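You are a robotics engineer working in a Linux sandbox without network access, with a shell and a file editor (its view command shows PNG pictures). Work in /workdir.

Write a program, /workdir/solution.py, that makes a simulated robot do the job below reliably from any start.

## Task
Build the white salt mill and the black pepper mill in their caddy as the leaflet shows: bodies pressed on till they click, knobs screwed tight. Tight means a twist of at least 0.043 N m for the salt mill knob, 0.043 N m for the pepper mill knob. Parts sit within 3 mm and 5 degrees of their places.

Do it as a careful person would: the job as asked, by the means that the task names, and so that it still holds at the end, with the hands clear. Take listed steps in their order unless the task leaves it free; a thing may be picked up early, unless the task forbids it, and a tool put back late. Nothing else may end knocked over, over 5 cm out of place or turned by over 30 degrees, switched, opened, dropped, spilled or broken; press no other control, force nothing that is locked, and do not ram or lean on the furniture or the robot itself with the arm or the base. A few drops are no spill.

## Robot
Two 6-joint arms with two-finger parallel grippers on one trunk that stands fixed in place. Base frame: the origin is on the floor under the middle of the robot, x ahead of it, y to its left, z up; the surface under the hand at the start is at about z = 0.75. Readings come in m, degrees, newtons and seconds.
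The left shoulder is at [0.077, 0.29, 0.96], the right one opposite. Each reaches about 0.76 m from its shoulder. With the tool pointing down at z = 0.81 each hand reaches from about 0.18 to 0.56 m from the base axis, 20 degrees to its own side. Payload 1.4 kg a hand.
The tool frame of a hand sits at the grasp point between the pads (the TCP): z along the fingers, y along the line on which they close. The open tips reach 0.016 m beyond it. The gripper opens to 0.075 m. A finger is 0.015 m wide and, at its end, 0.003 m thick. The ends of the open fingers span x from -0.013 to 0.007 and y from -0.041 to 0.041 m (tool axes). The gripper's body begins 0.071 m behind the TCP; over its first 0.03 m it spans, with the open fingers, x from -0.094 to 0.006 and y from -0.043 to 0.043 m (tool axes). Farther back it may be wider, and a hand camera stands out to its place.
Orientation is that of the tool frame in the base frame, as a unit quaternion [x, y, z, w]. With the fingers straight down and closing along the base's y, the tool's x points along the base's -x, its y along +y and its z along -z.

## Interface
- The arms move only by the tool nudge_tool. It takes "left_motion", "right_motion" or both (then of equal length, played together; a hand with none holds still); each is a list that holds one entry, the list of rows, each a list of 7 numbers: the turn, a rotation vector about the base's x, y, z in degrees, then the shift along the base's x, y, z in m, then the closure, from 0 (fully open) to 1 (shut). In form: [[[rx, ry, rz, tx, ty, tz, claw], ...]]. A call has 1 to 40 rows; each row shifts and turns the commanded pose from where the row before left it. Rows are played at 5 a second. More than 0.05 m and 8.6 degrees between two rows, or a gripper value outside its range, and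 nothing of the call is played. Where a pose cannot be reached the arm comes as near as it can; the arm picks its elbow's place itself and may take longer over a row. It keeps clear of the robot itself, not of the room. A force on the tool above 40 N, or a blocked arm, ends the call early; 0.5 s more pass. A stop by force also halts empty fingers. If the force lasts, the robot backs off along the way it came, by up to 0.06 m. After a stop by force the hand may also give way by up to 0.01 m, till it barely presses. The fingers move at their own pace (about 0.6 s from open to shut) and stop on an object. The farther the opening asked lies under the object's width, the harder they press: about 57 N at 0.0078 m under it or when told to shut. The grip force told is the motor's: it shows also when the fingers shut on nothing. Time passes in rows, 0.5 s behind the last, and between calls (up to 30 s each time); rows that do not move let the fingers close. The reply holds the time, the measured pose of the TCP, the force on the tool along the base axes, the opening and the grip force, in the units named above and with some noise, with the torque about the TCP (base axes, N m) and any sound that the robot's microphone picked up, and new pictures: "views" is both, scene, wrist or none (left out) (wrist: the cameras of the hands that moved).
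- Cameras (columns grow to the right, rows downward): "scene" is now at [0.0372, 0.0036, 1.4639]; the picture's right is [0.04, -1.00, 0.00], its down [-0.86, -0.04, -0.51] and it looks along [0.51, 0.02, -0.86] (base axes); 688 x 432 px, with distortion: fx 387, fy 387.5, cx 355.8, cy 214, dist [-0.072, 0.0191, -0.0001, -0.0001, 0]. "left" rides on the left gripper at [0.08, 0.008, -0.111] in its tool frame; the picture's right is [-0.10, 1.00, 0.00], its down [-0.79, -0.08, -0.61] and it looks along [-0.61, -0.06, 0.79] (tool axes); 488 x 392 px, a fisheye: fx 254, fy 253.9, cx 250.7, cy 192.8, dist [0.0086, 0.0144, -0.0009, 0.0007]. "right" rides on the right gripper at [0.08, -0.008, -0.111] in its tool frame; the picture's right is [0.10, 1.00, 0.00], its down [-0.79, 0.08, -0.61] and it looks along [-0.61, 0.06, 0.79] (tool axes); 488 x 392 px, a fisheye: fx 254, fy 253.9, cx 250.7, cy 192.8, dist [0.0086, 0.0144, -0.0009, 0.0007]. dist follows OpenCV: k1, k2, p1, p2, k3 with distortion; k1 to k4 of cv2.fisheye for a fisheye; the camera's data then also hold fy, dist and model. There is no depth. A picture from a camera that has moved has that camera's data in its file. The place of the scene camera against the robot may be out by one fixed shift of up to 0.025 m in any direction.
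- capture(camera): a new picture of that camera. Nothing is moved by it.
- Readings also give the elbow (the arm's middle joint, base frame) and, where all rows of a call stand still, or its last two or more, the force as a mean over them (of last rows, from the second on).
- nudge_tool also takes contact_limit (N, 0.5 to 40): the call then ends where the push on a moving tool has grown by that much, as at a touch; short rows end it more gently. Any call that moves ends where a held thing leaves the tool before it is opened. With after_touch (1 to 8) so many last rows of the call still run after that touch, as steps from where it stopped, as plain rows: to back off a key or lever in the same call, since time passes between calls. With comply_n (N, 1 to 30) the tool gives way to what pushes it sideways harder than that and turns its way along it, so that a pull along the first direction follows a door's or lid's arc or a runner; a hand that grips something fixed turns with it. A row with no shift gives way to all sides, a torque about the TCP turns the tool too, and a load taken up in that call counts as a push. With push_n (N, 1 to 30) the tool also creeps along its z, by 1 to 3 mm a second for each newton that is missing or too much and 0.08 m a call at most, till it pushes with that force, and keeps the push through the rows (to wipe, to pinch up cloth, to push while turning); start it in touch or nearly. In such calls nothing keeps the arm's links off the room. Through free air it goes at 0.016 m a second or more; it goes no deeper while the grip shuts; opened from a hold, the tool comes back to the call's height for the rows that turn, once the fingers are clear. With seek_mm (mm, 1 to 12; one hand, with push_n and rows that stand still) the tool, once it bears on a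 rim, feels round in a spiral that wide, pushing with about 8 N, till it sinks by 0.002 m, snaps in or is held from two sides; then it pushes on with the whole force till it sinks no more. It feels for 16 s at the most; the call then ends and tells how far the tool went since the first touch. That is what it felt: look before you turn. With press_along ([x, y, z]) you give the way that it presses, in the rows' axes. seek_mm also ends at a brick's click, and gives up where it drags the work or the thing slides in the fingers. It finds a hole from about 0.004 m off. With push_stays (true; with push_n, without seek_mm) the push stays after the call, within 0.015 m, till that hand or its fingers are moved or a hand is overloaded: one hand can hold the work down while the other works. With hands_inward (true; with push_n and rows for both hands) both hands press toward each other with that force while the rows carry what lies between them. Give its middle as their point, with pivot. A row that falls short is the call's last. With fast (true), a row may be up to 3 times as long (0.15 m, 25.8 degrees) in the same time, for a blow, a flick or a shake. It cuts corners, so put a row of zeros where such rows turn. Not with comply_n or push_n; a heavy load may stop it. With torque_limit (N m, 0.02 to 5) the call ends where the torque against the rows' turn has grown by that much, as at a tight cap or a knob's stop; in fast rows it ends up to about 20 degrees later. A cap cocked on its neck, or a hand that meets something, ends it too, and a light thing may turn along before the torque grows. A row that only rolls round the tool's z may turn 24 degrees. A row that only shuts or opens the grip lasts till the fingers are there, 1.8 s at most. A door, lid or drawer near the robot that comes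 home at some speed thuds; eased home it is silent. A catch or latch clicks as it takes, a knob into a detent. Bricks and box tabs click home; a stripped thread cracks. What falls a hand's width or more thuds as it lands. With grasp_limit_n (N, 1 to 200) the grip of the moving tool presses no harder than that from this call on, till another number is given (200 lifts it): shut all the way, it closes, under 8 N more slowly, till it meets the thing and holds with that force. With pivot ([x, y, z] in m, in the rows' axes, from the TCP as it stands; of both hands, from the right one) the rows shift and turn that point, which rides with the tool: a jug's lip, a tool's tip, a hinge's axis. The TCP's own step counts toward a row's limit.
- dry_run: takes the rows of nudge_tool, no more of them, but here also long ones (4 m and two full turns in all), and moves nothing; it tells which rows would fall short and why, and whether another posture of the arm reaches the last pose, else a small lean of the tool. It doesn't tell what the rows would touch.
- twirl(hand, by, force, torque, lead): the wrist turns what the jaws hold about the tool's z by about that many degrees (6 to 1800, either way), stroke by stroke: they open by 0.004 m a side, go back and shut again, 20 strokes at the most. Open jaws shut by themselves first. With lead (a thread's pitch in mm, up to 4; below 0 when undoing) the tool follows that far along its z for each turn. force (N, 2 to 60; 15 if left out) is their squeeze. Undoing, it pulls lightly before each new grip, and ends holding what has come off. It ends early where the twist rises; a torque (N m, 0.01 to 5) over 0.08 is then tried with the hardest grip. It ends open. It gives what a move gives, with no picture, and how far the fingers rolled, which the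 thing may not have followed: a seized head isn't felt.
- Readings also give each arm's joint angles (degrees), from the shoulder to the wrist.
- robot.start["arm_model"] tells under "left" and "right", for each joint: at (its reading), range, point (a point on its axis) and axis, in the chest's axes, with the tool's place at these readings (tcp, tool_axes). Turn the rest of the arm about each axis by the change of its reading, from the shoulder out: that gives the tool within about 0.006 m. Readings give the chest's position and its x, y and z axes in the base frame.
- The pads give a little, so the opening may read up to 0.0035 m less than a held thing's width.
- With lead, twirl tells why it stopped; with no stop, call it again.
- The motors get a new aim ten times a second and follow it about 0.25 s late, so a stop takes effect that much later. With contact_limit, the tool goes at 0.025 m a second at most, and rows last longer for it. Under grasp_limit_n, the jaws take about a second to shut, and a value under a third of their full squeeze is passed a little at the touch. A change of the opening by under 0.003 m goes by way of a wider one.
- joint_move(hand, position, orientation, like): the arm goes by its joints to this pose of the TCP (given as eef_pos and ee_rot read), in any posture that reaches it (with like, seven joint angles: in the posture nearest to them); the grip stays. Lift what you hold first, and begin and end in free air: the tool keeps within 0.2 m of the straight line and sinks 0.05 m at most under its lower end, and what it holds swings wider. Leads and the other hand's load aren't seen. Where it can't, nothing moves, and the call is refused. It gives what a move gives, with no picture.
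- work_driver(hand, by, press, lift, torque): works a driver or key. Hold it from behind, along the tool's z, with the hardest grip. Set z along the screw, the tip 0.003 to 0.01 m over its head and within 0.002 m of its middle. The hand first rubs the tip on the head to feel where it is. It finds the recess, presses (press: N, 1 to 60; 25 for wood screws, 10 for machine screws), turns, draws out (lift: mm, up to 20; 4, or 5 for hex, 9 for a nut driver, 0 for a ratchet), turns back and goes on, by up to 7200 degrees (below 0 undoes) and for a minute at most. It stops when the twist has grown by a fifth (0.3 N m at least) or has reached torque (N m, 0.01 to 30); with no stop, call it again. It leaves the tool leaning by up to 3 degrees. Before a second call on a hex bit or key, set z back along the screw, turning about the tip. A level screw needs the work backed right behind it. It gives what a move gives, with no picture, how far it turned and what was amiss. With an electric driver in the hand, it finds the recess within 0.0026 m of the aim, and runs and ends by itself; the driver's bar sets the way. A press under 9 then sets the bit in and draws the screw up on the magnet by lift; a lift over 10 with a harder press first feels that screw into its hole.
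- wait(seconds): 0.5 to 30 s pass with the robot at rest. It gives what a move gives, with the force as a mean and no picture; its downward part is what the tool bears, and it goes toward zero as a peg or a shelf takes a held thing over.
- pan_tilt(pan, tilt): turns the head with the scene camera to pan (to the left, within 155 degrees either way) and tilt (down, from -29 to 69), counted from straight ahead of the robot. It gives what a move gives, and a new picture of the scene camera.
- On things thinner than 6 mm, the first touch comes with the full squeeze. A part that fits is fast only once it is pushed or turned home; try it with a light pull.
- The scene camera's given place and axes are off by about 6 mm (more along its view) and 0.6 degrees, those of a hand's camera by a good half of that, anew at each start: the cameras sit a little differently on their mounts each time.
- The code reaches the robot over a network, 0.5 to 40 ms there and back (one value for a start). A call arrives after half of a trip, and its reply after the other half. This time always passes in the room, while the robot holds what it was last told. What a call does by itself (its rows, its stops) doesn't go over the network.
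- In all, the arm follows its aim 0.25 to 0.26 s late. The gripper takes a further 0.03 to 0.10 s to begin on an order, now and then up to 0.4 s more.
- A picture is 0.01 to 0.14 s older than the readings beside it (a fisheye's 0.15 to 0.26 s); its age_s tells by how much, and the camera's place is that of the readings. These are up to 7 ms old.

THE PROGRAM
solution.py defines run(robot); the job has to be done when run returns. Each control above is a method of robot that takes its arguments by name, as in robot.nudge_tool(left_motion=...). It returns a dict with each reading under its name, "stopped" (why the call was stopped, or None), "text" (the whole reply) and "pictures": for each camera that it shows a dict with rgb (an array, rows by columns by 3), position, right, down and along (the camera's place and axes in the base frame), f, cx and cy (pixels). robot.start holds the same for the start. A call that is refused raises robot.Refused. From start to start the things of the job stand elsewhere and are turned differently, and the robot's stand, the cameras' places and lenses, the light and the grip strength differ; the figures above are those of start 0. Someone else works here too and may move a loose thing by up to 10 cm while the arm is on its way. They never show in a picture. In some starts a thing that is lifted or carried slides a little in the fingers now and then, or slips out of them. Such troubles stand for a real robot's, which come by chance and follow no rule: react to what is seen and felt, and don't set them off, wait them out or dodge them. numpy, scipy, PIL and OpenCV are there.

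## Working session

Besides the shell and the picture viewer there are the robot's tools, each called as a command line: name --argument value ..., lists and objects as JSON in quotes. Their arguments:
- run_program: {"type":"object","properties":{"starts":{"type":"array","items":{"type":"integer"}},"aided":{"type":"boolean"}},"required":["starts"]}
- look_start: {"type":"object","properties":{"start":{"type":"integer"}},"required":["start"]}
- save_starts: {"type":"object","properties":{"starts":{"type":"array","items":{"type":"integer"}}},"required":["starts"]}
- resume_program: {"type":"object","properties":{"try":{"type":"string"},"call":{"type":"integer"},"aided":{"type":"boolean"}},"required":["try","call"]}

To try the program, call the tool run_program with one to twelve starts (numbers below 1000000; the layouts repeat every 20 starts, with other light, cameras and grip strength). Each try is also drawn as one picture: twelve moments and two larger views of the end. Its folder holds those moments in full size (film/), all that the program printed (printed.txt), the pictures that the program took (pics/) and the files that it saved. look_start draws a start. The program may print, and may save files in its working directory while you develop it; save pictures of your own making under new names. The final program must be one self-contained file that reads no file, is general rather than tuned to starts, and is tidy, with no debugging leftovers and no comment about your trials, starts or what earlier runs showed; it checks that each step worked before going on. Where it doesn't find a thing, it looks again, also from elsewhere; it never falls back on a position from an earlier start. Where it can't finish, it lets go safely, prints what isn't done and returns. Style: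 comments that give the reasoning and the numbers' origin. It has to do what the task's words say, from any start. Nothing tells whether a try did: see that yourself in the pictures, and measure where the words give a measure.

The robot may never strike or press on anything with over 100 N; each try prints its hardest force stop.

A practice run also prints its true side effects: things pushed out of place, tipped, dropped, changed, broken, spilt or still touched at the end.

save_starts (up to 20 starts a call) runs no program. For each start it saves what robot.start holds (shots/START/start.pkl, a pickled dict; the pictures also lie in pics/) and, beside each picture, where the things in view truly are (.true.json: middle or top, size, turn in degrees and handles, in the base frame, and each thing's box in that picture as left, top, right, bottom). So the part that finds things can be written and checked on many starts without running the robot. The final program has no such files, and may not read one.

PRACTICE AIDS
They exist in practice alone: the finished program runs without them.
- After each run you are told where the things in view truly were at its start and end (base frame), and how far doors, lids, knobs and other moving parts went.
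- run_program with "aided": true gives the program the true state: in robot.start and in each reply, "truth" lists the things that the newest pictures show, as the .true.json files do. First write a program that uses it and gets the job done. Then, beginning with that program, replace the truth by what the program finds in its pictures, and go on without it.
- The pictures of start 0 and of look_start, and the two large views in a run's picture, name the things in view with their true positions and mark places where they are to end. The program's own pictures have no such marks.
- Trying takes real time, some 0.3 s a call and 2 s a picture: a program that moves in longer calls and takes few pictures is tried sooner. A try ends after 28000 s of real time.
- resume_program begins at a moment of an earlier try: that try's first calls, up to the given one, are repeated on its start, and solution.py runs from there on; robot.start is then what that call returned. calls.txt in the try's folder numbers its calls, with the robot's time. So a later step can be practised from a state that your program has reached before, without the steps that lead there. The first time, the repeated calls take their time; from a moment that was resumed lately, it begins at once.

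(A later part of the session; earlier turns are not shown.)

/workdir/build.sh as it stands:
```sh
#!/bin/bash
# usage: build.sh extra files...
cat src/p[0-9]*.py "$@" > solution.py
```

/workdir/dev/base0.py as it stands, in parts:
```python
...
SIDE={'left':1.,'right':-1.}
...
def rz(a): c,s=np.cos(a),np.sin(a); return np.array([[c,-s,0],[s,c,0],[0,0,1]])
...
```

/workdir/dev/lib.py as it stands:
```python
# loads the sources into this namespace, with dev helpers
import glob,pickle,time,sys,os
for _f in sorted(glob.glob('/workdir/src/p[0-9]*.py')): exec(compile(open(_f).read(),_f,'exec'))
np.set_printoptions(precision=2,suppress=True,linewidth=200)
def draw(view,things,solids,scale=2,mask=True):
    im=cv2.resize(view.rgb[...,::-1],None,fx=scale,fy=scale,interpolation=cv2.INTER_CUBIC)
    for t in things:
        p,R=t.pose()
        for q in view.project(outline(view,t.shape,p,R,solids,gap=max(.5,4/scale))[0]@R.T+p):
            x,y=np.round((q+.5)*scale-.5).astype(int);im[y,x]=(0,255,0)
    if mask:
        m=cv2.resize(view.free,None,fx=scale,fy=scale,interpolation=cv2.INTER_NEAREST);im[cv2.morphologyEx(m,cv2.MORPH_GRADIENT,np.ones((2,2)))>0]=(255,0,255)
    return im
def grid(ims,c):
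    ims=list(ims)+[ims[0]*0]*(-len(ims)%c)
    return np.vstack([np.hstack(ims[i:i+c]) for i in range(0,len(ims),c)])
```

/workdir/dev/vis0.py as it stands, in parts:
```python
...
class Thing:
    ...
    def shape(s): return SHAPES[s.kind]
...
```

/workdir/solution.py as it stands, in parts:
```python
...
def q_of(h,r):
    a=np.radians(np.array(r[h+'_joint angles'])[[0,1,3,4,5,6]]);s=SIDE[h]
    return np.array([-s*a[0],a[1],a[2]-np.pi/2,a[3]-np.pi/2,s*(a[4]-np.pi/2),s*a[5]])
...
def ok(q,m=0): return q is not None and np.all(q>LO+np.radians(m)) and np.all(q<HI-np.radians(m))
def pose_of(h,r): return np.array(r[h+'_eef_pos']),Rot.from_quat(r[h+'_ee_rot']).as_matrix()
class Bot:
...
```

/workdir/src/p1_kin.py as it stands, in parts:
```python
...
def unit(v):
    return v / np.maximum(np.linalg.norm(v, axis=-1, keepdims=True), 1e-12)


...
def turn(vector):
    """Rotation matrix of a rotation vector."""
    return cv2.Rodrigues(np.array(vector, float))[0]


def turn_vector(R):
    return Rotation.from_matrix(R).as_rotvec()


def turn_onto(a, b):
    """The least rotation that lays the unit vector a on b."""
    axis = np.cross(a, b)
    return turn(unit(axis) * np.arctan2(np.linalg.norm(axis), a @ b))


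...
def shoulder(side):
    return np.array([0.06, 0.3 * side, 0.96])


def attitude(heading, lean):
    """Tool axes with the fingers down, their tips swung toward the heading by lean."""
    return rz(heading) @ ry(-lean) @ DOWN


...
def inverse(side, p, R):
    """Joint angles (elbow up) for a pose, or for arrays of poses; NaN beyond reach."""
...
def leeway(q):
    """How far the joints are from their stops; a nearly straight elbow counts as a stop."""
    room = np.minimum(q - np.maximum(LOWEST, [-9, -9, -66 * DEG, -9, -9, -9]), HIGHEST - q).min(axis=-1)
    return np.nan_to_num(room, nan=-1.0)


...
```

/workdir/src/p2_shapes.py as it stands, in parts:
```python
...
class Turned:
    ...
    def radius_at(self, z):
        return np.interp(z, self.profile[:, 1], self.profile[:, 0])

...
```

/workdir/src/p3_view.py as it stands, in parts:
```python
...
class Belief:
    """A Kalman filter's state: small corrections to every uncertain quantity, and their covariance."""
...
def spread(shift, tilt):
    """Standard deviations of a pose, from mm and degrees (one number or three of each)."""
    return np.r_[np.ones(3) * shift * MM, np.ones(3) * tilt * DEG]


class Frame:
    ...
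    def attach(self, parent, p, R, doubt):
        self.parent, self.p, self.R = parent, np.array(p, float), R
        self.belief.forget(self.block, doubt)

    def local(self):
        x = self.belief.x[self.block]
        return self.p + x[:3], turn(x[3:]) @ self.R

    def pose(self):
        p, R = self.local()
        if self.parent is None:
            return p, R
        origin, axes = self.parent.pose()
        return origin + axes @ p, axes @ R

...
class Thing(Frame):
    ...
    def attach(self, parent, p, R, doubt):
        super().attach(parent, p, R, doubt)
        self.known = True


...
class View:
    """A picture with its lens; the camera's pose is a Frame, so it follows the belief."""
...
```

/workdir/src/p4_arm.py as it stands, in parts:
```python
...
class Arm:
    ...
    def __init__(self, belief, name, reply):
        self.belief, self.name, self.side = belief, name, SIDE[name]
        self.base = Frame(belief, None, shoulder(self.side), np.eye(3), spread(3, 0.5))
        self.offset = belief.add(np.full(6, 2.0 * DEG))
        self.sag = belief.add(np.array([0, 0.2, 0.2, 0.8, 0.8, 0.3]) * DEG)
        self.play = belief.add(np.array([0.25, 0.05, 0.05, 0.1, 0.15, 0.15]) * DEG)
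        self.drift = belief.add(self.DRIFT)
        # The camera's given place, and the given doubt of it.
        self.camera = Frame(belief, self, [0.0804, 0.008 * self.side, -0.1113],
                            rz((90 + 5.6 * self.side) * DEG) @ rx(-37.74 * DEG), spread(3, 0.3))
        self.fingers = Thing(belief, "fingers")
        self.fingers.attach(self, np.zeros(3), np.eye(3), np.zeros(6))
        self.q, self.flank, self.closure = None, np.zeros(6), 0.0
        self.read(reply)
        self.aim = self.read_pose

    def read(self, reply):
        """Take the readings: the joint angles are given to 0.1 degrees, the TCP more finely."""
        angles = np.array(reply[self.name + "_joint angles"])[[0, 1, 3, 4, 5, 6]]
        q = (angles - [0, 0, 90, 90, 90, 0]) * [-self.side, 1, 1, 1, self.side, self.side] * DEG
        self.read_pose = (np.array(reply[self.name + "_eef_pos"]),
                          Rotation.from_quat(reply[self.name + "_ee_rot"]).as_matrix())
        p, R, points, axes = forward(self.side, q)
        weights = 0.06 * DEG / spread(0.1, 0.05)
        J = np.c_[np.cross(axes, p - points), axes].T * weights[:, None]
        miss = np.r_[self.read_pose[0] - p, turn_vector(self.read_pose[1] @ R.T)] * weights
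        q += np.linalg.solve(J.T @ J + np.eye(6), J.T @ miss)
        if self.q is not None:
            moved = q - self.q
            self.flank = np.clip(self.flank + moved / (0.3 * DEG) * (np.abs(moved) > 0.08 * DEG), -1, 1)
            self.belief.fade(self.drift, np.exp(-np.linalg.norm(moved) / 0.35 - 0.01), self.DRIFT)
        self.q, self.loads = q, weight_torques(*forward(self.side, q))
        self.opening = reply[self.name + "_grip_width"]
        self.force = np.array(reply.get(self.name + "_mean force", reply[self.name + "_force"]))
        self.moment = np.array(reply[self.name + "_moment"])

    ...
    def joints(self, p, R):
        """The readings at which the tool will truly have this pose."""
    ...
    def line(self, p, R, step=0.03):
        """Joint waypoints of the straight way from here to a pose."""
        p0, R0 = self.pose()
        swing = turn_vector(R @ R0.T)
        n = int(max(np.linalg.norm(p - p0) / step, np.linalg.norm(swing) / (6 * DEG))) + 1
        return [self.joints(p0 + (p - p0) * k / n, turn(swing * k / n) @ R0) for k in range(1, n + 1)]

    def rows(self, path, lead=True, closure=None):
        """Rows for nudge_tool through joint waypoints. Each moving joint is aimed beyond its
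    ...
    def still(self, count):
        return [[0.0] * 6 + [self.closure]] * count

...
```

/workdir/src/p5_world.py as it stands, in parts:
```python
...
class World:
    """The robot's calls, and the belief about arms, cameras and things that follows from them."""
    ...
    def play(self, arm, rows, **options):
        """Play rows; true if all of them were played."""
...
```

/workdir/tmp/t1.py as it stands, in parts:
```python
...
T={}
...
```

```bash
        th.attach(frame,th.true+np.r_[common+rng.normal(0,.0015,2),0],rz(t['yaw']*DEG),spread([2,2,0],[0,0,1 if k in('caddy','holder') else 0]));w.things.append(th)
print([t.name for t in w.things])
ims=[]
for hh,p,R,r in L:
    if hh=='scene': continue
    w.reply=r
    for a in w.arms.values(): a.read(r)
    if hh in r.get('pictures',{}):
        a=w.arms[hh];p0,R0=a.pose();t0=time.time();s=w.see(a);p1,R1=a.pose()
        e=np.array([t.pose()[0]-t.true for t in w.things])[:,:2]*1000
        print(hh,'%.2fs'%(time.time()-t0),(p1-p0)*1000,turn_vector(R1@R0.T)/DEG,e.mean(0),e.std(0),' '.join('%s%s%d'%(t.mill[0],t.kind[:2],v*100) for t,v in s.items()))
        ims.append(draw(w.view,w.things,w.solids()))
for a in w.arms.values(): x=w.belief.x;print(x[a.offset]/DEG,x[a.sag]/DEG,x[a.play]/DEG,x[a.base.block]*1000,x[a.camera.block]*1000)
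cv2.imwrite('tmp/a.png',grid([ims[i] for i in(0,1,20,21)],2))
E
export OMP_NUM_THREADS=1; python3 tmp/t1.py 4
```

```text
['mill caddy', 'salt foot', 'salt shaft', 'salt ring', 'mill spring', 'salt head', 'pepper foot', 'pepper shaft', 'pepper ring', 'mill spring', 'pepper head', 'salt body', 'salt knob', 'pepper body', 'pepper knob', 'shaft holder']
left 0.82s [ 9.91 -7.53  0.84] [-4.22 -1.68  3.99] [19.27 -5.37] [2.52 1.38] mca69 msp86 pfo84 pri81 phe92 skn64 pbo86 pkn94 sho97
left 0.59s [-5.67 -5.74  0.46] [ 0.2  -0.41  0.2 ] [14.71 -4.29] [0.91 0.99] mca73 sfo76 ssh82 msp74 she89 psh83 pri71 msp78 phe81 sbo89 skn68 pbo77 sho95
left 0.43s [ 2.46 -2.22  0.52] [-0.39 -0.19  0.13] [15.35 -7.05] [0.73 0.81] sfo72 ssh93 sri76 msp72 sbo50 skn82 sho92
left 0.22s [-0.84 -0.38 -0.61] [-0.17  0.14 -0.08] [15.02 -6.3 ] [0.7  0.78] sfo70 sri78 msp62 sbo57 sho98
left 0.18s [ 0.14 -0.15 -0.02] [-0.08  0.04  0.03] [15.16 -6.58] [0.74 0.79] sfo74 sri75 msp67 sbo56
left 0.20s [0.26 0.5  0.07] [-0.   -0.11  0.13] [15.14 -6.69] [0.73 0.77] sfo70 sri74 msp60 sbo56 sho88
left 0.53s [1.44 2.24 0.98] [ 0.46 -0.45 -0.05] [16.84 -5.5 ] [0.68 0.73] mca62 sfo92 ssh86 msp76 she58 psh90 pri50 msp77 phe55 skn74 pbo82 pkn85 sho74
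left 0.62s [-1.   -1.07  0.47] [-0.22 -0.08 -0.22] [16.45 -5.79] [0.65 0.74] mca65 sfo78 ssh76 sri83 she66 pfo81 psh88 pri63 phe61 sbo64 pbo81 pkn90 sho88
left 0.50s [-0.18 -0.42 -0.16] [-0.16  0.02 -0.05] [16.41 -5.57] [0.65 0.75] mca69 sfo80 ssh84 sri77 msp68 she64 pfo82 psh82 pri54 msp72 phe59 sbo69 skn72 pbo75 pkn92 sho78
left 0.43s [-0.18 -0.12  0.92] [-0.03 -0.12 -0.02] [16.28 -5.35] [0.66 0.74] sfo78 ssh89 sri82 msp53 she68 psh93 sbo63 sho91
left 0.51s [ 0.07 -0.1   0.03] [-0.01  0.01 -0.09] [16.42 -5.35] [0.67 0.75] mca67 sfo80 ssh80 msp68 she44 pfo83 psh85 pri66 msp74 phe65 sbo68 skn62 pbo78 pkn91 sho81
left 0.40s [-0.53 -0.54  0.34] [-0.07  0.01 -0.12] [16.46 -5.62] [0.66 0.76] mca65 sfo78 ssh86 sri59 msp77 pfo78 psh90 phe61 sbo92 skn64 pbo70 pkn89 sho81
left 0.37s [ 0.55 -0.03  1.06] [ 0.01 -0.16 -0.05] [16.74 -5.66] [0.67 0.75] mca74 sfo82 ssh82 sri64 msp78 she64 psh82 phe54 sbo77 skn70 pbo78 sho85
left 0.39s [-0.05  0.85 -0.03] [0.27 0.04 0.04] [16.95 -5.58] [0.67 0.75] sfo82 ssh88 sri74 msp73 she41 psh95 sbo75 sho85
left 0.22s [-0.01 -0.19  0.2 ] [-0.04 -0.03 -0.01] [16.93 -5.48] [0.67 0.74] sfo79 ssh87 sri84 msp72 sbo71 sho80
left 0.25s [-0.   -0.01  0.11] [-0.    0.    0.01] [16.95 -5.5 ] [0.68 0.75] sfo82 ssh86 sri76 msp65 she43 psh92 sbo74 sho83
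left 0.33s [-0.72  0.02 -0.73] [ 0.15  0.07 -0.01] [16.85 -5.24] [0.68 0.74] sfo79 ssh86 sri82 msp79 she29 psh94 sbo67 skn84 sho85
left 0.31s [-0.14  0.32 -0.76] [0.17 0.06 0.02] [16.67 -5.43] [0.71 0.75] mca73 msp60 she62 psh79 pri73 phe77 skn60 pbo75 pkn92 sho92
left 0.27s [-0.24 -0.18  0.75] [-0.04 -0.04  0.07] [16.71 -5.71] [0.73 0.75] mca71 pfo77 psh89 pri79 msp76 phe69 pbo84 pkn91 sho86
left 0.39s [ 0.59  0.43 -0.28] [0.03 0.01 0.16] [16.94 -5.74] [0.74 0.74] mca69 ssh91 pfo93 psh88 pri85 msp57 phe87 skn27 pbo65 pkn90 sho85
right 0.89s [14.57 -5.38  0.99] [-0.03 -1.99 -1.31] [15.54 -7.58] [1.11 0.92] mca78 sfo79 ssh80 sri76 msp73 psh98 sbo64 skn59 pbo82 sho93
right 0.39s [5.2  0.15 3.08] [ 0.48 -0.44  0.28] [14.81 -6.1 ] [1.55 1.14] mca57 pfo72 pri79 msp82 pkn94
right 0.59s [-1.52 -0.43 -0.25] [ 0.18  0.03 -0.1 ] [14.57 -6.34] [1.64 1.18] mca70 sfo80 ssh88 msp85 she53 psh87 sbo77 skn47 pbo65 sho87
right 0.51s [ 1.17 -1.04 -0.15] [ 0.11 -0.33 -0.36] [14.28 -6.89] [1.78 1.25] mca76 sfo80 ssh91 msp83 she56 pfo93 psh93 sbo83 skn60 pbo66 sho87
right 0.42s [-0.3   0.24 -0.25] [-0.04  0.01  0.13] [14.28 -6.8 ] [1.77 1.23] mca76 sfo75 ssh93 msp78 she57 pfo94 psh94 sbo79 skn57 pbo68 sho86
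right 0.41s [0.13 0.38 0.1 ] [ 0.13 -0.05 -0.07] [14.21 -6.99] [1.79 1.25] mca75 sfo77 ssh94 msp88 she54 pfo82 psh89 sbo90 skn59 pbo71 sho86
right 0.65s [-0.27 -0.21 -0.02] [0.26 0.35 0.03] [14.03 -7.57] [1.92 1.3 ] sfo75 ssh87 sri62 msp76 she51 psh85 pri87 msp85 phe89 sbo74 skn60 pbo54 sho93
right 0.39s [-0.62 -1.54  0.15] [-0.14  0.14 -0.04] [13.86 -7.8 ] [2.   1.32] mca76 sfo78 ssh86 sri64 msp73 she51 psh90 pri85 phe67 skn59 pbo63 sho88
right 0.38s [-0.28 -0.45 -0.39] [0.07 0.14 0.01] [14.1  -7.67] [1.88 1.28] mca71 ssh94 she71 pfo75 psh91 pri62 msp66 phe55 pbo73 sho83
right 0.40s [-0.19 -0.21 -0.23] [0.04 0.1  0.04] [14.31 -7.53] [1.77 1.26] mca71 ssh93 sri76 she78 pfo77 psh81 pri59 msp67 phe45 pbo71 pkn88 sho84
right 0.45s [-0.6   0.11 -0.29] [0.01 0.14 0.05] [14.24 -7.57] [1.82 1.25] mca69 sfo74 ssh87 sri57 msp78 she63 psh90 pri83 msp87 phe55 sbo68 skn61 pbo65 sho88
right 0.54s [-0.1  -0.12 -0.04] [0.05 0.02 0.01] [14.34 -7.6 ] [1.78 1.25] mca69 sfo83 ssh94 msp83 pfo77 psh94 pri72 msp79 sbo77 skn70 pbo85 pkn92 sho89
right 0.44s [-0.4  -0.85 -0.46] [-0.13  0.07 -0.02] [14.17 -7.67] [1.87 1.26] mca68 sfo75 ssh91 msp79 pfo77 psh92 pri78 msp84 phe33 sbo94 skn51 pbo80 pkn85 sho90
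right 0.37s [-0.43 -0.83 -0.85] [-0.23  0.12 -0.07] [14.09 -7.64] [1.9  1.27] mca66 sfo74 ssh93 sri62 she55 psh89 phe29 pbo76 sho85
right 0.41s [-0.26 -0.44 -0.33] [-0.11  0.03  0.  ] [14.   -7.69] [1.95 1.28] mca68 sfo78 ssh88 sri77 she65 psh89 phe30 pbo75 sho83
right 0.35s [-0.3  -0.29 -0.04] [-0.03  0.07 -0.04] [13.97 -7.67] [1.96 1.28] mca72 sfo76 ssh91 sri74 she57 psh85 phe32 skn49 pbo74 sho84
right 0.39s [ 0.23 -0.77 -0.07] [-0.15 -0.03 -0.06] [13.89 -7.77] [2.   1.28] mca72 sfo74 ssh87 sri65 she46 pfo80 psh82 phe82 sbo74 pbo63 sho91
right 0.25s [ 0.56 -0.85 -0.35] [-0.18 -0.08 -0.1 ] [13.84 -7.81] [2.02 1.29] sri68 she80 pfo80 pri87 msp78 phe71 pkn87
right 0.22s [ 0.47 -0.84 -1.02] [-0.18  0.03 -0.13] [13.83 -7.81] [2.01 1.29] she79 pfo93 pri86 msp86 phe75 pkn91
right 0.18s [ 0.11  0.13 -0.03] [ 0.02 -0.02  0.02] [13.83 -7.79] [2.01 1.29] pri88 msp82 phe60 pkn92
[-0.43 -0.4  -0.88 -3.13 -0.76  4.64] [ 0.    0.06 -0.02  0.15  0.8   0.  ] [-0.16 -0.03 -0.01 -0.03 -0.05  0.04] [-1.23  2.35 -1.84  6.13 -2.25 -1.64] [-3.28  1.85  4.24  1.02 -3.7   2.72]
[-0.7   0.06 -0.16 -1.46 -0.32 -0.88] [ 0.    0.05 -0.11  0.44  0.62 -0.  ] [-0.15 -0.02  0.   -0.05 -0.03 -0.05] [ 0.73 -2.31 -1.09 -0.8  -9.28 -0.98] [ 1.16 -2.19 -4.97  3.75 -0.38 -7.86]
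```

```bash
cd /workdir && export OMP_NUM_THREADS=1; cat > tmp/cal3.py <<'E'
exec(open('dev/lib.py').read())
import vis0_shim
E
cat > tmp/cal3.py <<'E'
import sys;sys.path.insert(0,'dev')
import vis0
exec(open('dev/lib.py').read())
from scipy.optimize import least_squares
D=pickle.load(open('tmp/cal1.pkl','rb'))
for st in(3,4,12):
  L=pickle.load(open(f'runs/003_start{st}/log.pkl','rb'))
  for h in SIDE:
    B=Belief();a=Arm(B,h,L[0][3]);H={}
    for hh,p,R,r in L:
        if hh=='scene': continue
        a.read(r);H[r['time']]=(a.q,a.loads,a.flank)
    d=[x for x in D if x['st']==st and x['h']==h and x['s']>.5 and x['n']>400]
    for name,bs in(('base3',spread(3,.5)),('base15',spread(15,.5)),('base15,0',spread(15,.01)),('base15,2',spread(15,2))):
        sig=np.sqrt(np.diag(Arm(Belief(),h,L[0][3]).belief.P));sig[a.base.block]=bs;sig[a.drift]=0;k=np.nonzero(sig)[0]
        def f(z,raw=False):
            B.x[:]=0;B.x[k]=z*sig[k];out=[]
            for x in d:
                a.q,a.loads,a.flank=H[x['r']['time']];P=a.pose()[0];p,R=a.camera.pose();dR=x['R']@R.T
                e=np.r_[x['p']+dR@(P-p)-P,turn_vector(dR)]
                C=np.linalg.inv(x['H'])*.3**2*8+np.diag([4e-4]*3+[1.5e-3]*3)**2
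                out.append(e if raw else np.linalg.cholesky(np.linalg.inv(C)).T@e)
            return np.array(out) if raw else np.r_[np.concatenate(out),z]
        o=least_squares(f,np.zeros(len(k)),method='lm',max_nfev=200);e=f(o.x,True);x=B.x
        print(st,h,len(d),name.ljust(9),'%.0f'%(2*o.cost),e[:,:3].std(0)*1000,e[:,3:].std(0)/DEG,'base',x[a.base.block][:3]*1000,x[a.base.block][3:]/DEG)
        if name=='base15': print('       off',x[a.offset]/DEG,'sag',x[a.sag]/DEG,'play',x[a.play]/DEG,'cam',x[a.camera.block][:3]*1000,x[a.camera.block][3:]/DEG)
E
python3 tmp/cal3.py
```

```text
3 left 14 base3     718 [1.1  1.66 1.64] [0.15 0.27 0.15] base [-9.37 -5.32  3.73] [ 0.24 -1.56  0.05]
3 left 14 base15    702 [1.14 1.67 1.6 ] [0.15 0.28 0.15] base [-10.78  -5.47   6.62] [ 0.22 -1.55  0.05]
       off [ 0.84  2.35  2.68 -2.76 -0.34 -2.49] sag [ 0.   -0.11 -0.34 -0.18  0.38  0.11] play [-0.28 -0.03  0.22 -0.06 -0.21  0.08] cam [-1.26 -0.41  4.88] [-0.12  0.06  0.08]
3 left 14 base15,0  783 [1.18 1.7  1.85] [0.19 0.26 0.16] base [-11.73  -6.23   7.79] [ 0.01 -0.    0.  ]
3 left 14 base15,2  690 [1.15 1.66 1.58] [0.15 0.28 0.14] base [-10.76  -5.52   6.35] [ 0.08 -1.98  0.45]
3 right 20 base3     165 [0.77 0.7  0.68] [0.17 0.28 0.09] base [ 1.28  0.16 -2.23] [ 0.17 -0.76  0.04]
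3 right 20 base15    164 [0.78 0.7  0.68] [0.17 0.28 0.09] base [ 1.32  0.19 -2.53] [ 0.17 -0.76  0.04]
       off [ 0.68  0.09 -0.82  0.47 -1.71  0.35] sag [ 0.    0.05  0.14  0.3   0.8  -0.  ] play [-0.17 -0.05 -0.01 -0.07 -0.06 -0.04] cam [ 2.44  1.24 -0.12] [-0.45  0.03 -0.04]
3 right 20 base15,0  245 [0.8  0.83 0.64] [0.29 0.28 0.09] base [ 2.43  0.82 -3.02] [ 0.   -0.01  0.  ]
3 right 20 base15,2  162 [0.78 0.7  0.68] [0.16 0.28 0.09] base [ 1.29  0.17 -2.51] [ 0.17 -0.78  0.36]
4 left 16 base3     190 [0.84 0.73 1.05] [0.22 0.25 0.07] base [-18.89   5.9   -1.64] [ 0.23 -0.81 -0.01]
4 left 16 base15    147 [0.82 0.68 1.04] [0.22 0.25 0.07] base [-19.45   5.96  -1.48] [ 0.19 -0.85 -0.01]
       off [-0.17  1.04 -1.01 -2.88 -0.55  4.66] sag [ 0.    0.01 -0.13  0.35  1.27  0.  ] play [-0.14 -0.02  0.   -0.04 -0.05 -0.02] cam [-2.37  2.01  5.8 ] [ 0.3  -0.28 -0.15]
4 left 16 base15,0  252 [0.88 0.75 1.31] [0.31 0.28 0.07] base [-19.6    4.08  -2.22] [ 0.01 -0.01 -0.  ]
4 left 16 base15,2  144 [0.82 0.67 1.04] [0.22 0.25 0.07] base [-19.49   6.02  -1.44] [ 0.18 -0.88 -0.09]
4 right 17 base3     186 [1.2  0.69 0.45] [0.14 0.2  0.19] base [-8.16 -0.21 -2.94] [-0.06 -0.64 -0.  ]
4 right 17 base15    178 [1.21 0.68 0.45] [0.14 0.2  0.19] base [-8.36 -0.19 -3.26] [-0.06 -0.65 -0.  ]
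       off [-0.03 -0.71  1.22 -2.25 -0.33 -0.6 ] sag [ 0.    0.05 -0.13  0.41  0.28 -0.  ] play [-0.13  0.01  0.   -0.06 -0.06 -0.03] cam [ 1.34 -0.82 -6.37] [ 0.12 -0.04  0.02]
4 right 17 base15,0  225 [1.24 0.7  0.56] [0.2  0.18 0.21] base [-7.48  0.54 -3.95] [-0.   -0.01 -0.  ]
4 right 17 base15,2  176 [1.21 0.68 0.45] [0.14 0.2  0.19] base [-8.39 -0.22 -3.25] [-0.05 -0.67 -0.02]
12 left 16 base3     119 [0.47 0.69 0.92] [0.13 0.17 0.1 ] base [ 7.19 -0.85 -7.77] [ 0.25 -1.43  0.03]
12 left 16 base15    105 [0.48 0.62 0.95] [0.12 0.18 0.09] base [ 7.61 -1.14 -9.66] [ 0.26 -1.4   0.03]
       off [ 0.41 -0.04 -0.99  2.86 -1.26 -3.28] sag [0.   0.06 0.09 0.09 0.89 0.  ] play [-0.16 -0.06 -0.01 -0.04 -0.06 -0.02] cam [-0.29  0.53 -1.55] [0.07 0.08 0.06]
12 left 16 base15,0  496 [0.9  0.84 1.74] [0.29 0.32 0.11] base [  9.03  -3.26 -13.95] [ 0.02 -0.02  0.  ]
12 left 16 base15,2  97 [0.47 0.63 0.94] [0.13 0.18 0.09] base [ 7.54 -1.09 -9.56] [ 0.25 -1.44  0.22]
12 right 9 base3     89 [1.25 0.5  0.63] [0.1  0.33 0.1 ] base [11.32 -0.81 -0.5 ] [ 0.1  -0.49  0.06]
12 right 9 base15    74 [1.22 0.46 0.62] [0.1  0.33 0.09] base [12.37 -0.7  -1.36] [ 0.1  -0.46  0.06]
       off [ 1.02  0.07  0.89  2.7  -3.29 -5.49] sag [ 0.    0.03 -0.11  1.12 -0.13  0.  ] play [-0.14 -0.06 -0.04 -0.02 -0.07  0.04] cam [ 3.99  0.87 -6.06] [0.14 0.22 0.1 ]
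12 right 9 base15,0  82 [1.16 0.47 0.59] [0.13 0.32 0.1 ] base [12.81 -0.45 -0.93] [ 0. -0.  0.]
12 right 9 base15,2  73 [1.23 0.47 0.62] [0.1  0.33 0.09] base [12.32 -0.73 -1.42] [ 0.11 -0.51  0.54]
```

```bash
cd /workdir && sed -i 's/np.eye(3), spread(3, 0.5))/np.eye(3), spread(10, np.array([0.3, 1.0, 0.2])))/' src/p4_arm.py && export OMP_NUM_THREADS=1 && python3 tmp/t1.py 4 | cut -c1-100 | awk 'NR%4==1' ; cat > dev/expbase.py <<'E'

import pickle, time, base64, zlib
np.set_printoptions(precision=1,suppress=True,linewidth=200)
class Lab(World):
    def __init__(s,robot):
        super().__init__(robot);s.log=[robot.start];s.calls=0;s.truth={};s.marks=[];s.shots=[]
        s.L,s.R=s.arms['left'],s.arms['right']
    def __getstate__(s): return {k:v for k,v in s.__dict__.items() if k not in('robot','log','view','reply','shots')}
    def call(s,tool,**a):
        r=super().call(tool,**a);s.calls+=1;s.log.append(dict(r,tool=tool,args=a));s.note(r)
        extra=[l for l in r['text'].split('\n') if l and not l.startswith(('left_','right_','time','chest','head pan','left joints','right joints','pictures'))]
        if r['stopped'] or extra: print('   >>',s.calls,r['stopped'],extra)
        return r
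    def note(s,r):
        for t in r.get('truth',[]):
            n=t['name']
            if n=='mill spring' and hasattr(s,'T'):
                n=min((k for k in s.T if 'spring' in k),key=lambda k:np.linalg.norm(s.T[k].pose()[0]-t['centre']))
            elif n=='mill spring': n=('salt' if t['centre'][1]>s.split else 'pepper')+' spring'
            elif n.split()[0] in('salt','pepper'): n=n.split()[0]+' '+n.split()[-1]
            elif n in('mill caddy','shaft holder'): n=n.split()[-1]
            else: continue
            s.truth[n]=dict(t,call=s.calls)
    def init_truth(s):
        s.T={}
        for n,t in s.truth.items():
            k=n.split()[-1];th=Thing(s.belief,k,n.split()[0] if ' ' in n else None)
            th.attach(None,[*t['centre'][:2],t['foot_top_z'][0]],rz(t['yaw']*DEG),spread(np.array([.6,.6,0]),np.array([0,0,.5 if k in('caddy','holder') else 0])))
            s.things.append(th);s.T[n]=th
    def mark(s,name):
        print('MARK',name,s.calls,s.reply['time']);pickle.dump(s,open(f'state_{s.calls}.pkl','wb'))
    def save(s): pickle.dump(s.log,open('log.pkl','wb'));pickle.dump(s.shots,open('shots.pkl','wb'))
    def look(s,a,rows=(),tell=()):
        s.play(a,list(rows)+a.still(2),views='wrist');p0,R0=a.pose();sup=s.see(a);p1,R1=a.pose()
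        print(' look',s.calls,a.name,(p1-p0)*1000,turn_vector(R1@R0.T)/DEG,' '.join('%s:%d'%(t.name[:1]+t.kind[:2],v*100) for t,v in sup.items() if v<.45 or t in tell))
        s.shots.append(dict(call=s.calls,hand=a.name,pic=s.reply['pictures'][a.name],cam=a.camera.pose(),tool=a.pose(),opening=a.opening,things={t.name:t.pose() for t in s.things},truth=dict(s.truth),free=s.view.free))
        for t in tell: s.tell(t)
    def tell(s,t):
        p,R=t.pose();c=p+R[:,2]*t.shape.height/2;u=s.truth[t.name]
        print('   ',t.name,'est',c*1000,'tilt %.1f'%(np.arccos(min(1,R[2,2]))/DEG),'| true',np.array(u['centre'])*1000,u['tilt'],u['yaw'],'' if u['call']==s.calls else 'OLD')
    def jrows(s,a,q,**k): return a.rows([q],**k)
    def travel(s,a,p,R,closure=None,z=.97):
        p0,R0=a.pose();path=[]
        def high(p,R):
            for h in np.arange(z,p[2],-.01):
                q=a.joints(np.r_[p[:2],h],R)
                if leeway(q)>2*DEG: return np.r_[p[:2],h]
            return p
        up=high(p0,R0);top=high(p,R)
        if up[2]>p0[2]+.005: path+=a.line(up,R0)
        if top[2]<z-.03:
            root=shoulder(a.side);v=top+unit((root-top)*[1,1,0])*.07;path.append(a.joints(high(v,R),R))
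        n=int((top[2]-p[2])/.03)+1
        path+=[a.joints(top+(p-top)*k/n,R) for k in range(n+1)]
        assert not np.isnan(path).any(),'reach'
        return a.rows(path,closure=closure)
    def fine(s,a,goal,tol=.7*MM,tries=4,zt=1.5*MM):
        for i in range(tries+1):
            p,R=goal();e=a.pose()[0]-p
            if i==tries or (np.linalg.norm(e[:2])<tol and abs(e[2])<zt): break
            s.play(a,a.rows([a.joints(p,R)]))
        print('  fine',i,e*1000,turn_vector(a.pose()[1]@R.T)/DEG)
    def heading(s,a,p): d=p-shoulder(a.side);return np.arctan2(d[1],d[0])
    def pick(s,a,t,height,az,lean,force=15,spare=.02,shift=0):
        R=attitude(s.heading(a,t.pose()[0])+az*DEG,lean*DEG)
        g=lambda up=0:(t.pose()[0]+UP*(height+up)+R[:,0]*shift,R)
        width=2*t.shape.radius_at(height-.005);cl=float(np.clip(1-(width+spare)/.075,0,1))
        s.look(a,s.travel(a,*g(.05 if t.kind!='body' else .04),closure=0.),[t])
        s.look(a,a.rows(a.line(*g(.006),step=.015),closure=cl),[t])
        s.play(a,a.rows(a.line(*g())));s.fine(a,g,tol=1.2*MM,tries=2,zt=1.2*MM)
        p,Rt=t.pose();a.closure=1.
        r=s.call('nudge_tool',**{a.name+'_motion':[a.still(4)]},grasp_limit_n=force)
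        P,Rh=a.pose();l=(p-P)@Rh;Rl=Rh.T@Rt;ax=unit(Rl[:,2]*[1,0,1]);c=l+Rl[:,2]*height;Rl=turn_onto(Rl[:,2],ax)@Rl;l=c*[1,0,1]-ax*height
        print('  grip',t.name,a.opening,r[a.name+'_grasp_force'],'at',c*1000)
        t.attach(a,l,Rl,spread(np.array([1.5,.6,1.]),np.array([.6,1.2,.3])))
        s.look(a,a.rows(a.line(P+UP*.03,Rh,step=.01)),[t]);print('    in hand',(t.local()[0]+t.local()[1][:,2]*height)*1000,turn_vector(t.local()[1]@Rl.T)/DEG)
    def tool_for(s,a,t,p,R0):
        l,Rl=t.local();R=turn_onto(R0@Rl[:,2],UP)@R0;return p-R@l,R
    def release(s,a,t,width,parent=None,doubt=spread(1,1)):
        p,R=t.pose();a.closure=float(np.clip(1-width/.075,0,1));s.play(a,a.still(2));t.attach(None,p,R,doubt)
    def well(s,mill,z=0):
        p,R=s.T['caddy'].pose();sh=SHAPES['caddy'];return p+R@[*sh.wells[int(mill=='pepper')],sh.floor+z]
    def park(s,a): s.play(a,s.travel(a,np.array([.2,.33*a.side,1.0]),attitude(0,0)))
    def begin(s):
        s.split=0.
        for a in(s.L,s.R): s.park(a)
        s.note(s.robot.capture(camera='scene'));s.calls+=1;print(len(s.truth),'things');s.init_truth()
        for a in(s.L,s.R):
            for p,az,lean in(((.40,.15,.98),0,10),((.42,.05,.96),50,0),((.5,.2,.95),-30,25)):
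                p=np.array(p)*[1,a.side,1];s.look(a,a.rows([a.joints(p,attitude(s.heading(a,p)+az*DEG*a.side,lean*DEG))]))
            s.park(a)
def load(robot,blob):
    s=pickle.loads(zlib.decompress(base64.b64decode(blob)));s.robot=robot;s.reply=robot.start;s.log=[];s.shots=[]
    for t in s.things: t.shape=SHAPES[t.kind]
    return s
E
cat > dev/exp2.py <<'E'
def run(robot):
    s=Lab(robot)
    try:
        s.begin();s.mark('begun');T=s.T
        for mill,a,off in(('pepper',s.R,0.),('salt',s.L,.002)):
            t=T[mill+' foot'];s.pick(a,t,.018,0,0)
            R0=attitude(s.heading(a,s.well(mill)),0);g=lambda up:(lambda:s.tool_for(a,t,s.well(mill,up)+[off,0,0],R0))
            s.look(a,s.travel(a,*g(.04)(),z=.92),[t,T['caddy']])
            s.look(a,a.rows(a.line(*g(.010)(),step=.01)),[t]);s.fine(a,g(.009))
            s.look(a,[],[t])
            for up in(.006,.003,0,-.003):
                s.play(a,a.rows([a.joints(*g(up)())]));print('  down',up,(t.pose()[0]-s.well(mill))*1000,a.force)
            s.look(a,[],[t,T['caddy']])
            s.release(a,t,.075);s.look(a,a.rows(a.line(a.pose()[0]+UP*.04,a.pose()[1])),[t,T['caddy']])
            print('  well',s.well(mill)*1000);s.park(a);s.mark(mill+' foot')
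        for mill,a in(('pepper',s.R),('salt',s.L)):
            t=T[mill+' shaft'];s.pick(a,t,.105,0,20,spare=.03)
            R0=attitude(s.heading(a,s.well(mill)),20*DEG);f=T[mill+' foot'];g=lambda up:(lambda:s.tool_for(a,t,f.pose()[0]+UP*up,R0))
            s.look(a,s.travel(a,*g(.045)(),z=.97),[t,f])
            s.look(a,a.rows(a.line(*g(.024)(),step=.01)),[t]);s.fine(a,g(.022))
            s.look(a,[],[t]);s.mark(mill+' shaft over')
            for up in(.018,.014,.010,.006,.002,-.002):
                s.play(a,a.rows([a.joints(*g(up)())]));print('  down',up,(t.pose()[0]-f.pose()[0])*1000,a.force)
            s.look(a,[],[t,f])
            s.release(a,t,.04,doubt=spread(2,2));s.look(a,[],[t,f]);s.look(a,a.rows(a.line(a.pose()[0]+UP*.05,a.pose()[1])),[t,f])
            s.park(a);s.mark(mill+' shaft')
    finally: s.save()
E
./build.sh dev/expbase.py dev/exp2.py; python3 -c "import solution"
```

```text
['mill caddy', 'salt foot', 'salt shaft', 'salt ring', 'mill spring', 'salt head', 'pepper foot', 'p
left 0.22s [-0.95 -0.39 -0.59] [-0.16  0.17 -0.08] [11.87 -3.29] [0.93 0.8 ] sfo69 sri78 msp64 sbo56
left 0.64s [-1.19 -1.05  0.2 ] [-0.17  0.03 -0.24] [12.79 -3.28] [0.88 0.74] mca67 sfo78 ssh77 sri84
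left 0.49s [-0.35 -0.67  0.3 ] [-0.09  0.01 -0.13] [13.1 -2.6] [1.04 0.76] mca65 sfo78 ssh86 sri60 m
left 0.32s [ 0.01 -0.01  0.15] [ 0.01 -0.01  0.  ] [13.51 -2.45] [1.13 0.78] sfo83 ssh86 sri76 msp67
left 0.52s [ 0.5   0.28 -0.29] [0.02 0.01 0.14] [13.46 -2.78] [0.98 0.77] mca69 ssh89 pfo93 psh88 pr
right 0.62s [ 1.33 -0.34 -0.05] [ 0.18 -0.28 -0.29] [12.19 -1.76] [0.8  0.71] mca76 sfo80 ssh92 msp8
right 0.41s [-0.8  -1.72  0.12] [-0.17  0.15 -0.02] [11.78 -2.45] [0.76 0.68] mca77 sfo78 ssh85 sri6
right 0.49s [-0.15 -0.13 -0.17] [0.06 0.03 0.01] [12.18 -2.56] [0.77 0.64] mca69 sfo83 ssh93 msp82 p
right 0.45s [-0.22 -0.18 -0.07] [-0.03  0.05 -0.02] [11.88 -2.29] [0.76 0.61] mca70 sfo76 ssh90 sri7
right 0.25s [ 0.15  0.2  -0.05] [ 0.01 -0.02  0.04] [11.74 -2.14] [0.75 0.57] pri89 msp66 phe56 pkn9
```

run_program --starts '[4]' --aided true

```text
start 4: the program crashed; ended at 6 s after 4 calls; force stops 0; side effects: none; picture: runs/005_start4/film.png
truly, at the start (base frame, m): mill caddy middle [0.356, -0.012, 0.759], turned 177.0 degrees; salt mill foot middle [0.504, 0.216, 0.759], turned 128.0 degrees; salt grinder shaft middle [0.525, 0.117, 0.819], turned -87.0 degrees; salt grinder ring middle [0.695, 0.359, 0.757], turned -3.0 degrees; mill spring middle [0.425, 0.165, 0.758], turned 1.0 degrees; salt mill head middle [0.615, 0.033, 0.767], turned 9.0 degrees; pepper mill foot middle [0.384, -0.246, 0.759], turned -7.0 degrees; pepper grinder shaft middle [0.528, 0.057, 0.819], turned -87.0 degrees; pepper grinder ring middle [0.587, -0.246, 0.757], turned -12.0 degrees; mill spring middle [0.703, -0.303, 0.758], turned -147.0 degrees; pepper mill head middle [0.531, -0.154, 0.767], turned 16.0 degrees; salt mill body middle [0.516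, 0.319, 0.794], turned -105.0 degrees; salt mill knob middle [0.405, 0.124, 0.758], turned -29.0 degrees; pepper mill body middle [0.53, -0.034, 0.794], turned 167.0 degrees; pepper mill knob middle [0.502, -0.241, 0.758], turned 51.0 degrees; shaft holder middle [0.527, 0.087, 0.756], turned -87.0 degrees
truly, at the end (base frame, m): mill caddy middle [0.356, -0.012, 0.759], turned 177.0 degrees; salt mill foot middle [0.504, 0.216, 0.759], turned 128.0 degrees; salt grinder shaft middle [0.525, 0.117, 0.819], turned -87.0 degrees; salt grinder ring middle [0.695, 0.359, 0.757], turned -3.0 degrees; mill spring middle [0.425, 0.165, 0.758], turned 1.0 degrees; salt mill head middle [0.615, 0.033, 0.767], turned 9.0 degrees; pepper mill foot middle [0.384, -0.246, 0.759], turned -7.0 degrees; pepper grinder shaft middle [0.528, 0.057, 0.819], turned -87.0 degrees; pepper grinder ring middle [0.587, -0.246, 0.757], turned -12.0 degrees; mill spring middle [0.703, -0.303, 0.758], turned -147.0 degrees; pepper mill head middle [0.531, -0.154, 0.767], turned 16.0 degrees; salt mill body middle [0.516, 0.319, 0.794], turned -105.0 degrees; salt mill knob middle [0.405, 0.124, 0.758], turned -29.0 degrees; pepper mill body middle [0.53, -0.034, 0.794], turned 167.0 degrees; pepper mill knob middle [0.502, -0.241, 0.758], turned 51.0 degrees; shaft holder middle [0.527, 0.087, 0.756], turned -87.0 degrees
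15 things
 look 4 left [-3.  -6.8  2.9] [-2.6 -2.9  4.4] 
  r = _umath_linalg.det(a, signature=signature)
Traceback (most recent call last):
  File "solution.py", line 840, in run
    s.begin();s.mark('begun');T=s.T
    ~~~~~~~^^
  File "solution.py", line 831, in begin
    p=np.array(p)*[1,a.side,1];s.look(a,a.rows([a.joints(p,attitude(s.heading(a,p)+az*DEG*a.side,lean*DEG))]))
                                        ~~~~~~^^^^^^^^^^^^^^^^^^^^^^^^^^^^^^^^^^^^^^^^^^^^^^^^^^^^^^^^^^^^^^^
  File "solution.py", line 649, in rows
    steps = np.array([np.r_[turn_vector(b[1] @ a[1].T) / DEG, b[0] - a[0]]
                            ~~~~~~~~~~~^^^^^^^^^^^^^^^
  File "solution.py", line 28, in turn_vector
    return Rotation.from_matrix(R).as_rotvec()
           ~~~~~~~~~~~~~~~~~~~~^^^
  File "scipy/spatial/transform/_rotation.pyx", line 1159, in scipy.spatial.transform._rotation.Rotation.from_matrix
numpy.linalg.LinAlgError: SVD did not converge
```

```bash
cd /workdir && export OMP_NUM_THREADS=1 && sed -i 's/((.42,.05,.96),50,0)/((.38,.08,.95),50,0)/' dev/expbase.py && cat > dev/mock.py <<'E'
# kinematics-only dry run of an experiment: python3 dev/mock.py START
import sys,pickle,json,glob,os
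src=open('/workdir/solution.py').read();os.chdir('/workdir/tmp');exec(compile(src,'solution.py','exec'))
st=int(sys.argv[1])
class Mock:
    class Refused(Exception): pass
    def __init__(s):
        s.start=pickle.load(open(f'/workdir/shots/{st}/start.pkl','rb'));s.t=0
        T={}
        for f in glob.glob(f'/workdir/shots/{st}/pics/*.true.json'):
            for t in json.load(open(f))['things']: T[t['name'],tuple(t['centre'])]=t
        s.start['truth']=list(T.values())
        s.pose={h:[np.array(s.start[h+'_eef_pos']),Rotation.from_quat(s.start[h+'_ee_rot']).as_matrix()] for h in SIDE};s.w={h:.075 for h in SIDE}
    def reply(s):
        r=dict(stopped=None,text='',time=round(s.t,1),pictures=s.start['pictures'],truth=[])
        for h,(p,R) in s.pose.items():
            q=inverse(SIDE[h],p,R);assert leeway(q)>-6*DEG,('reach',h,p,q/DEG)
            a=q/DEG*[-SIDE[h],1,1,1,SIDE[h],SIDE[h]]+[0,0,90,90,90,0]
            r.update({h+'_eef_pos':p,h+'_ee_rot':Rotation.from_matrix(R).as_quat(),h+'_joint angles':np.insert(a,2,0),h+'_grip_width':s.w[h],h+'_grasp_force':0,h+'_force':[0,0,0],h+'_moment':[0,0,0]})
        return r
    def nudge_tool(s,left_motion=None,right_motion=None,pivot=None,**k):
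        for h,m in(('left',left_motion),('right',right_motion)):
            if m:
                assert 1<=len(m[0])<=40;s.t+=.5+.2*len(m[0])
                for row in m[0]:
                    assert np.linalg.norm(row[:3])<=24 and np.linalg.norm(row[3:6])<=.05 and 0<=row[6]<=1
                    s.pose[h][0]=s.pose[h][0]+row[3:6];s.pose[h][1]=turn(np.array(row[:3])*DEG)@s.pose[h][1];s.w[h]=.075*(1-row[6])
        return s.reply()
    def __getattr__(s,n): return lambda **k:s.reply()
Arm.FRICTION=Arm.FRICTION*0
def _see(s,a): s.view=View(s.reply['pictures'][a.name],a.camera);return {}
World.see=_see
Lab.mark=lambda s,n:print('MARK',n,s.calls,s.reply['time']);Lab.save=lambda s:None
_i=Lab.__init__
def _init(s,r): _i(s,r);s.split=0;s.note(r.start)
Lab.__init__=_init
run(Mock())
E
./build.sh dev/expbase.py dev/exp2.py; python3 dev/mock.py 4 | grep -v -E "look|est " | tail -30
```

```text
16 things
MARK begun 11 22.0
  fine 0 [ 0. -0.  0.] [0. 0. 0.]
  grip pepper foot 0.0 0 at [-0.  0.  0.]
    in hand [-0.  0.  0.] [0. 0. 0.]
  fine 0 [ 0. -0.  1.] [ 0. -0.  0.]
  down 0.006 [ 0. -0.  6.] [0 0 0]
  down 0.003 [ 0. -0.  3.] [0 0 0]
  down 0 [ 0. -0.  0.] [0 0 0]
  down -0.003 [ 0. -0. -3.] [0 0 0]
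  well [316.8 -15.  762. ]
MARK pepper foot 27 46.6
  fine 0 [ 0. -0. -0.] [-0. -0.  0.]
  grip salt foot 0.0 0 at [ 0.  0. -0.]
    in hand [ 0.  0. -0.] [0. 0. 0.]
  fine 0 [ 0. -0.  1.] [-0. -0.  0.]
  down 0.006 [ 2. -0.  6.] [0 0 0]
  down 0.003 [2. 0. 3.] [0 0 0]
  down 0 [2. 0. 0.] [0 0 0]
  down -0.003 [ 2. -0. -3.] [0 0 0]
  well [394.7 -19.  762. ]
MARK salt foot 43 70.8Traceback (most recent call last):
  File "/workdir/dev/mock.py", line 37, in <module>
    run(Mock())
    ~~~^^^^^^^^
  File "solution.py", line 853, in run
  File "solution.py", line 809, in pick
  File "solution.py", line 796, in travel
AssertionError: reach
```

```bash
cd /workdir && export OMP_NUM_THREADS=1 && sed -i "s/for mill,a in(('pepper',s.R),('salt',s.L)):/for mill,a in(('pepper',s.L),('salt',s.L)):/; s/s.pick(a,t,.105,0,20,spare=.03)/s.pick(a,t,.105,0,25,spare=.03)/; s/s.well(mill)),20\*DEG)/s.well(mill)),25*DEG)/" dev/exp2.py && ./build.sh dev/expbase.py dev/exp2.py; python3 dev/mock.py 4 | grep -v -E "look|est " | tail -3
```

```text
  down 0.002 [0. 0. 2.] [0 0 0]
  down -0.002 [ 0. -0. -2.] [0 0 0]
MARK salt shaft 83 123.6
```

run_program --starts '[4]' --aided true

```text
start 4: the program crashed; ended at 26 s after 11 calls; force stops 0; side effects: none; picture: runs/006_start4/film.png
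truly, at the start (base frame, m): mill caddy middle [0.356, -0.012, 0.759], turned 177.0 degrees; salt mill foot middle [0.504, 0.216, 0.759], turned 128.0 degrees; salt grinder shaft middle [0.525, 0.117, 0.819], turned -87.0 degrees; salt grinder ring middle [0.695, 0.359, 0.757], turned -3.0 degrees; mill spring middle [0.425, 0.165, 0.758], turned 1.0 degrees; salt mill head middle [0.615, 0.033, 0.767], turned 9.0 degrees; pepper mill foot middle [0.384, -0.246, 0.759], turned -7.0 degrees; pepper grinder shaft middle [0.528, 0.057, 0.819], turned -87.0 degrees; pepper grinder ring middle [0.587, -0.246, 0.757], turned -12.0 degrees; mill spring middle [0.703, -0.303, 0.758], turned -147.0 degrees; pepper mill head middle [0.531, -0.154, 0.767], turned 16.0 degrees; salt mill body middle [0.516, 0.319, 0.794], turned -105.0 degrees; salt mill knob middle [0.405, 0.124, 0.758], turned -29.0 degrees; pepper mill body middle [0.53, -0.034, 0.794], turned 167.0 degrees; pepper mill knob middle [0.502, -0.241, 0.758], turned 51.0 degrees; shaft holder middle [0.527, 0.087, 0.756], turned -87.0 degrees
truly, at the end (base frame, m): mill caddy middle [0.356, -0.012, 0.759], turned 177.0 degrees; salt mill foot middle [0.504, 0.216, 0.759], turned 128.0 degrees; salt grinder shaft middle [0.525, 0.117, 0.819], turned -87.0 degrees; salt grinder ring middle [0.695, 0.359, 0.757], turned -3.0 degrees; mill spring middle [0.425, 0.165, 0.758], turned 1.0 degrees; salt mill head middle [0.615, 0.033, 0.767], turned 9.0 degrees; pepper mill foot middle [0.384, -0.246, 0.759], turned -7.0 degrees; pepper grinder shaft middle [0.528, 0.057, 0.819], turned -87.0 degrees; pepper grinder ring middle [0.587, -0.246, 0.757], turned -12.0 degrees; mill spring middle [0.703, -0.303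, 0.758], turned -147.0 degrees; pepper mill head middle [0.531, -0.154, 0.767], turned 16.0 degrees; salt mill body middle [0.516, 0.319, 0.794], turned -105.0 degrees; salt mill knob middle [0.405, 0.124, 0.758], turned -29.0 degrees; pepper mill body middle [0.53, -0.034, 0.794], turned 167.0 degrees; pepper mill knob middle [0.502, -0.241, 0.758], turned 51.0 degrees; juicer jug middle [0.504, -0.523, 0.78], turned -174.0 degrees
15 things
 look 4 left [-2.6 -6.9  3.3] [-2.5 -2.8  4.4] 
 look 5 left [-0.7 -0.3 -4.3] [-0.1 -0.1  0.1] 
 look 6 left [-1.4 -2.4  0.4] [-0.1  0.  -0.2] 
 look 8 right [-1.4  2.2  1.9] [ 0.8 -2.1 -0.9] 
 look 9 right [ 1.7  0.  -3. ] [-0.2 -0.3 -0.2] 
 look 10 right [-0.5  1.9  0.1] [-0.1  0.   0.3] phe:41
MARK begun 11 26.5
Traceback (most recent call last):
  File "solution.py", line 840, in run
    s.begin();s.mark('begun');T=s.T
              ~~~~~~^^^^^^^^^
  File "solution.py", line 772, in mark
    print('MARK',name,s.calls,s.reply['time']);pickle.dump(s,open(f'state_{s.calls}.pkl','wb'))
                                               ~~~~~~~~~~~^^^^^^^^^^^^^^^^^^^^^^^^^^^^^^^^^^^^^
_pickle.PicklingError: Can't pickle <class '<run_path>.Lab'>: import of module '<run_path>' failed
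```

```bash
cd /workdir && python3 - <<'E'
s=open('dev/expbase.py').read()
s=s.replace("class Lab(World):","def _reg():\n    import types,sys\n    m=types.ModuleType(__name__);m.__dict__.update(globals());sys.modules[__name__]=m\nclass Lab(World):")
s=s.replace("super().__init__(robot);s.log","_reg();super().__init__(robot);s.log").replace("    s=pickle.loads(","    _reg();s=pickle.loads(")
s=s.replace("s.split=0.\n","s.split=0.;s.note(s.robot.start)\n")
open('dev/expbase.py','w').write(s)
E
./build.sh dev/expbase.py dev/exp2.py; python3 -c "
import pickle
L=pickle.load(open('runs/006_start4/log.pkl','rb'));print([t['name'] for t in L[0]['truth']]);print([t['name'] for t in L[3]['truth']])"; grep -o '"name": "[^"]*"' runs/006_start4/pics/*scene*true* 2>/dev/null | head -0; ls runs/006_start4/pics
```

```text
['mill caddy', 'salt mill foot', 'salt grinder shaft', 'salt grinder ring', 'mill spring', 'salt mill head', 'pepper mill foot', 'pepper grinder shaft', 'pepper grinder ring', 'mill spring', 'pepper mill head', 'salt mill body', 'salt mill knob', 'pepper mill body', 'pepper mill knob', 'shaft holder']
['mill caddy', 'salt mill foot', 'salt grinder shaft', 'salt grinder ring', 'mill spring', 'salt mill head', 'pepper mill foot', 'pepper grinder shaft', 'pepper grinder ring', 'mill spring', 'pepper mill head', 'salt mill body', 'salt mill knob', 'pepper mill body', 'pepper mill knob', 'shaft holder']
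000_left.json
000_left.png
000_right.json
000_right.png
000_scene.json
000_scene.png
003_scene.json
003_scene.png
004_left.json
004_left.png
005_left.json
005_left.png
007_left.json
007_left.png
010_right.json
010_right.png
011_right.json
011_right.png
013_right.json
013_right.png
```

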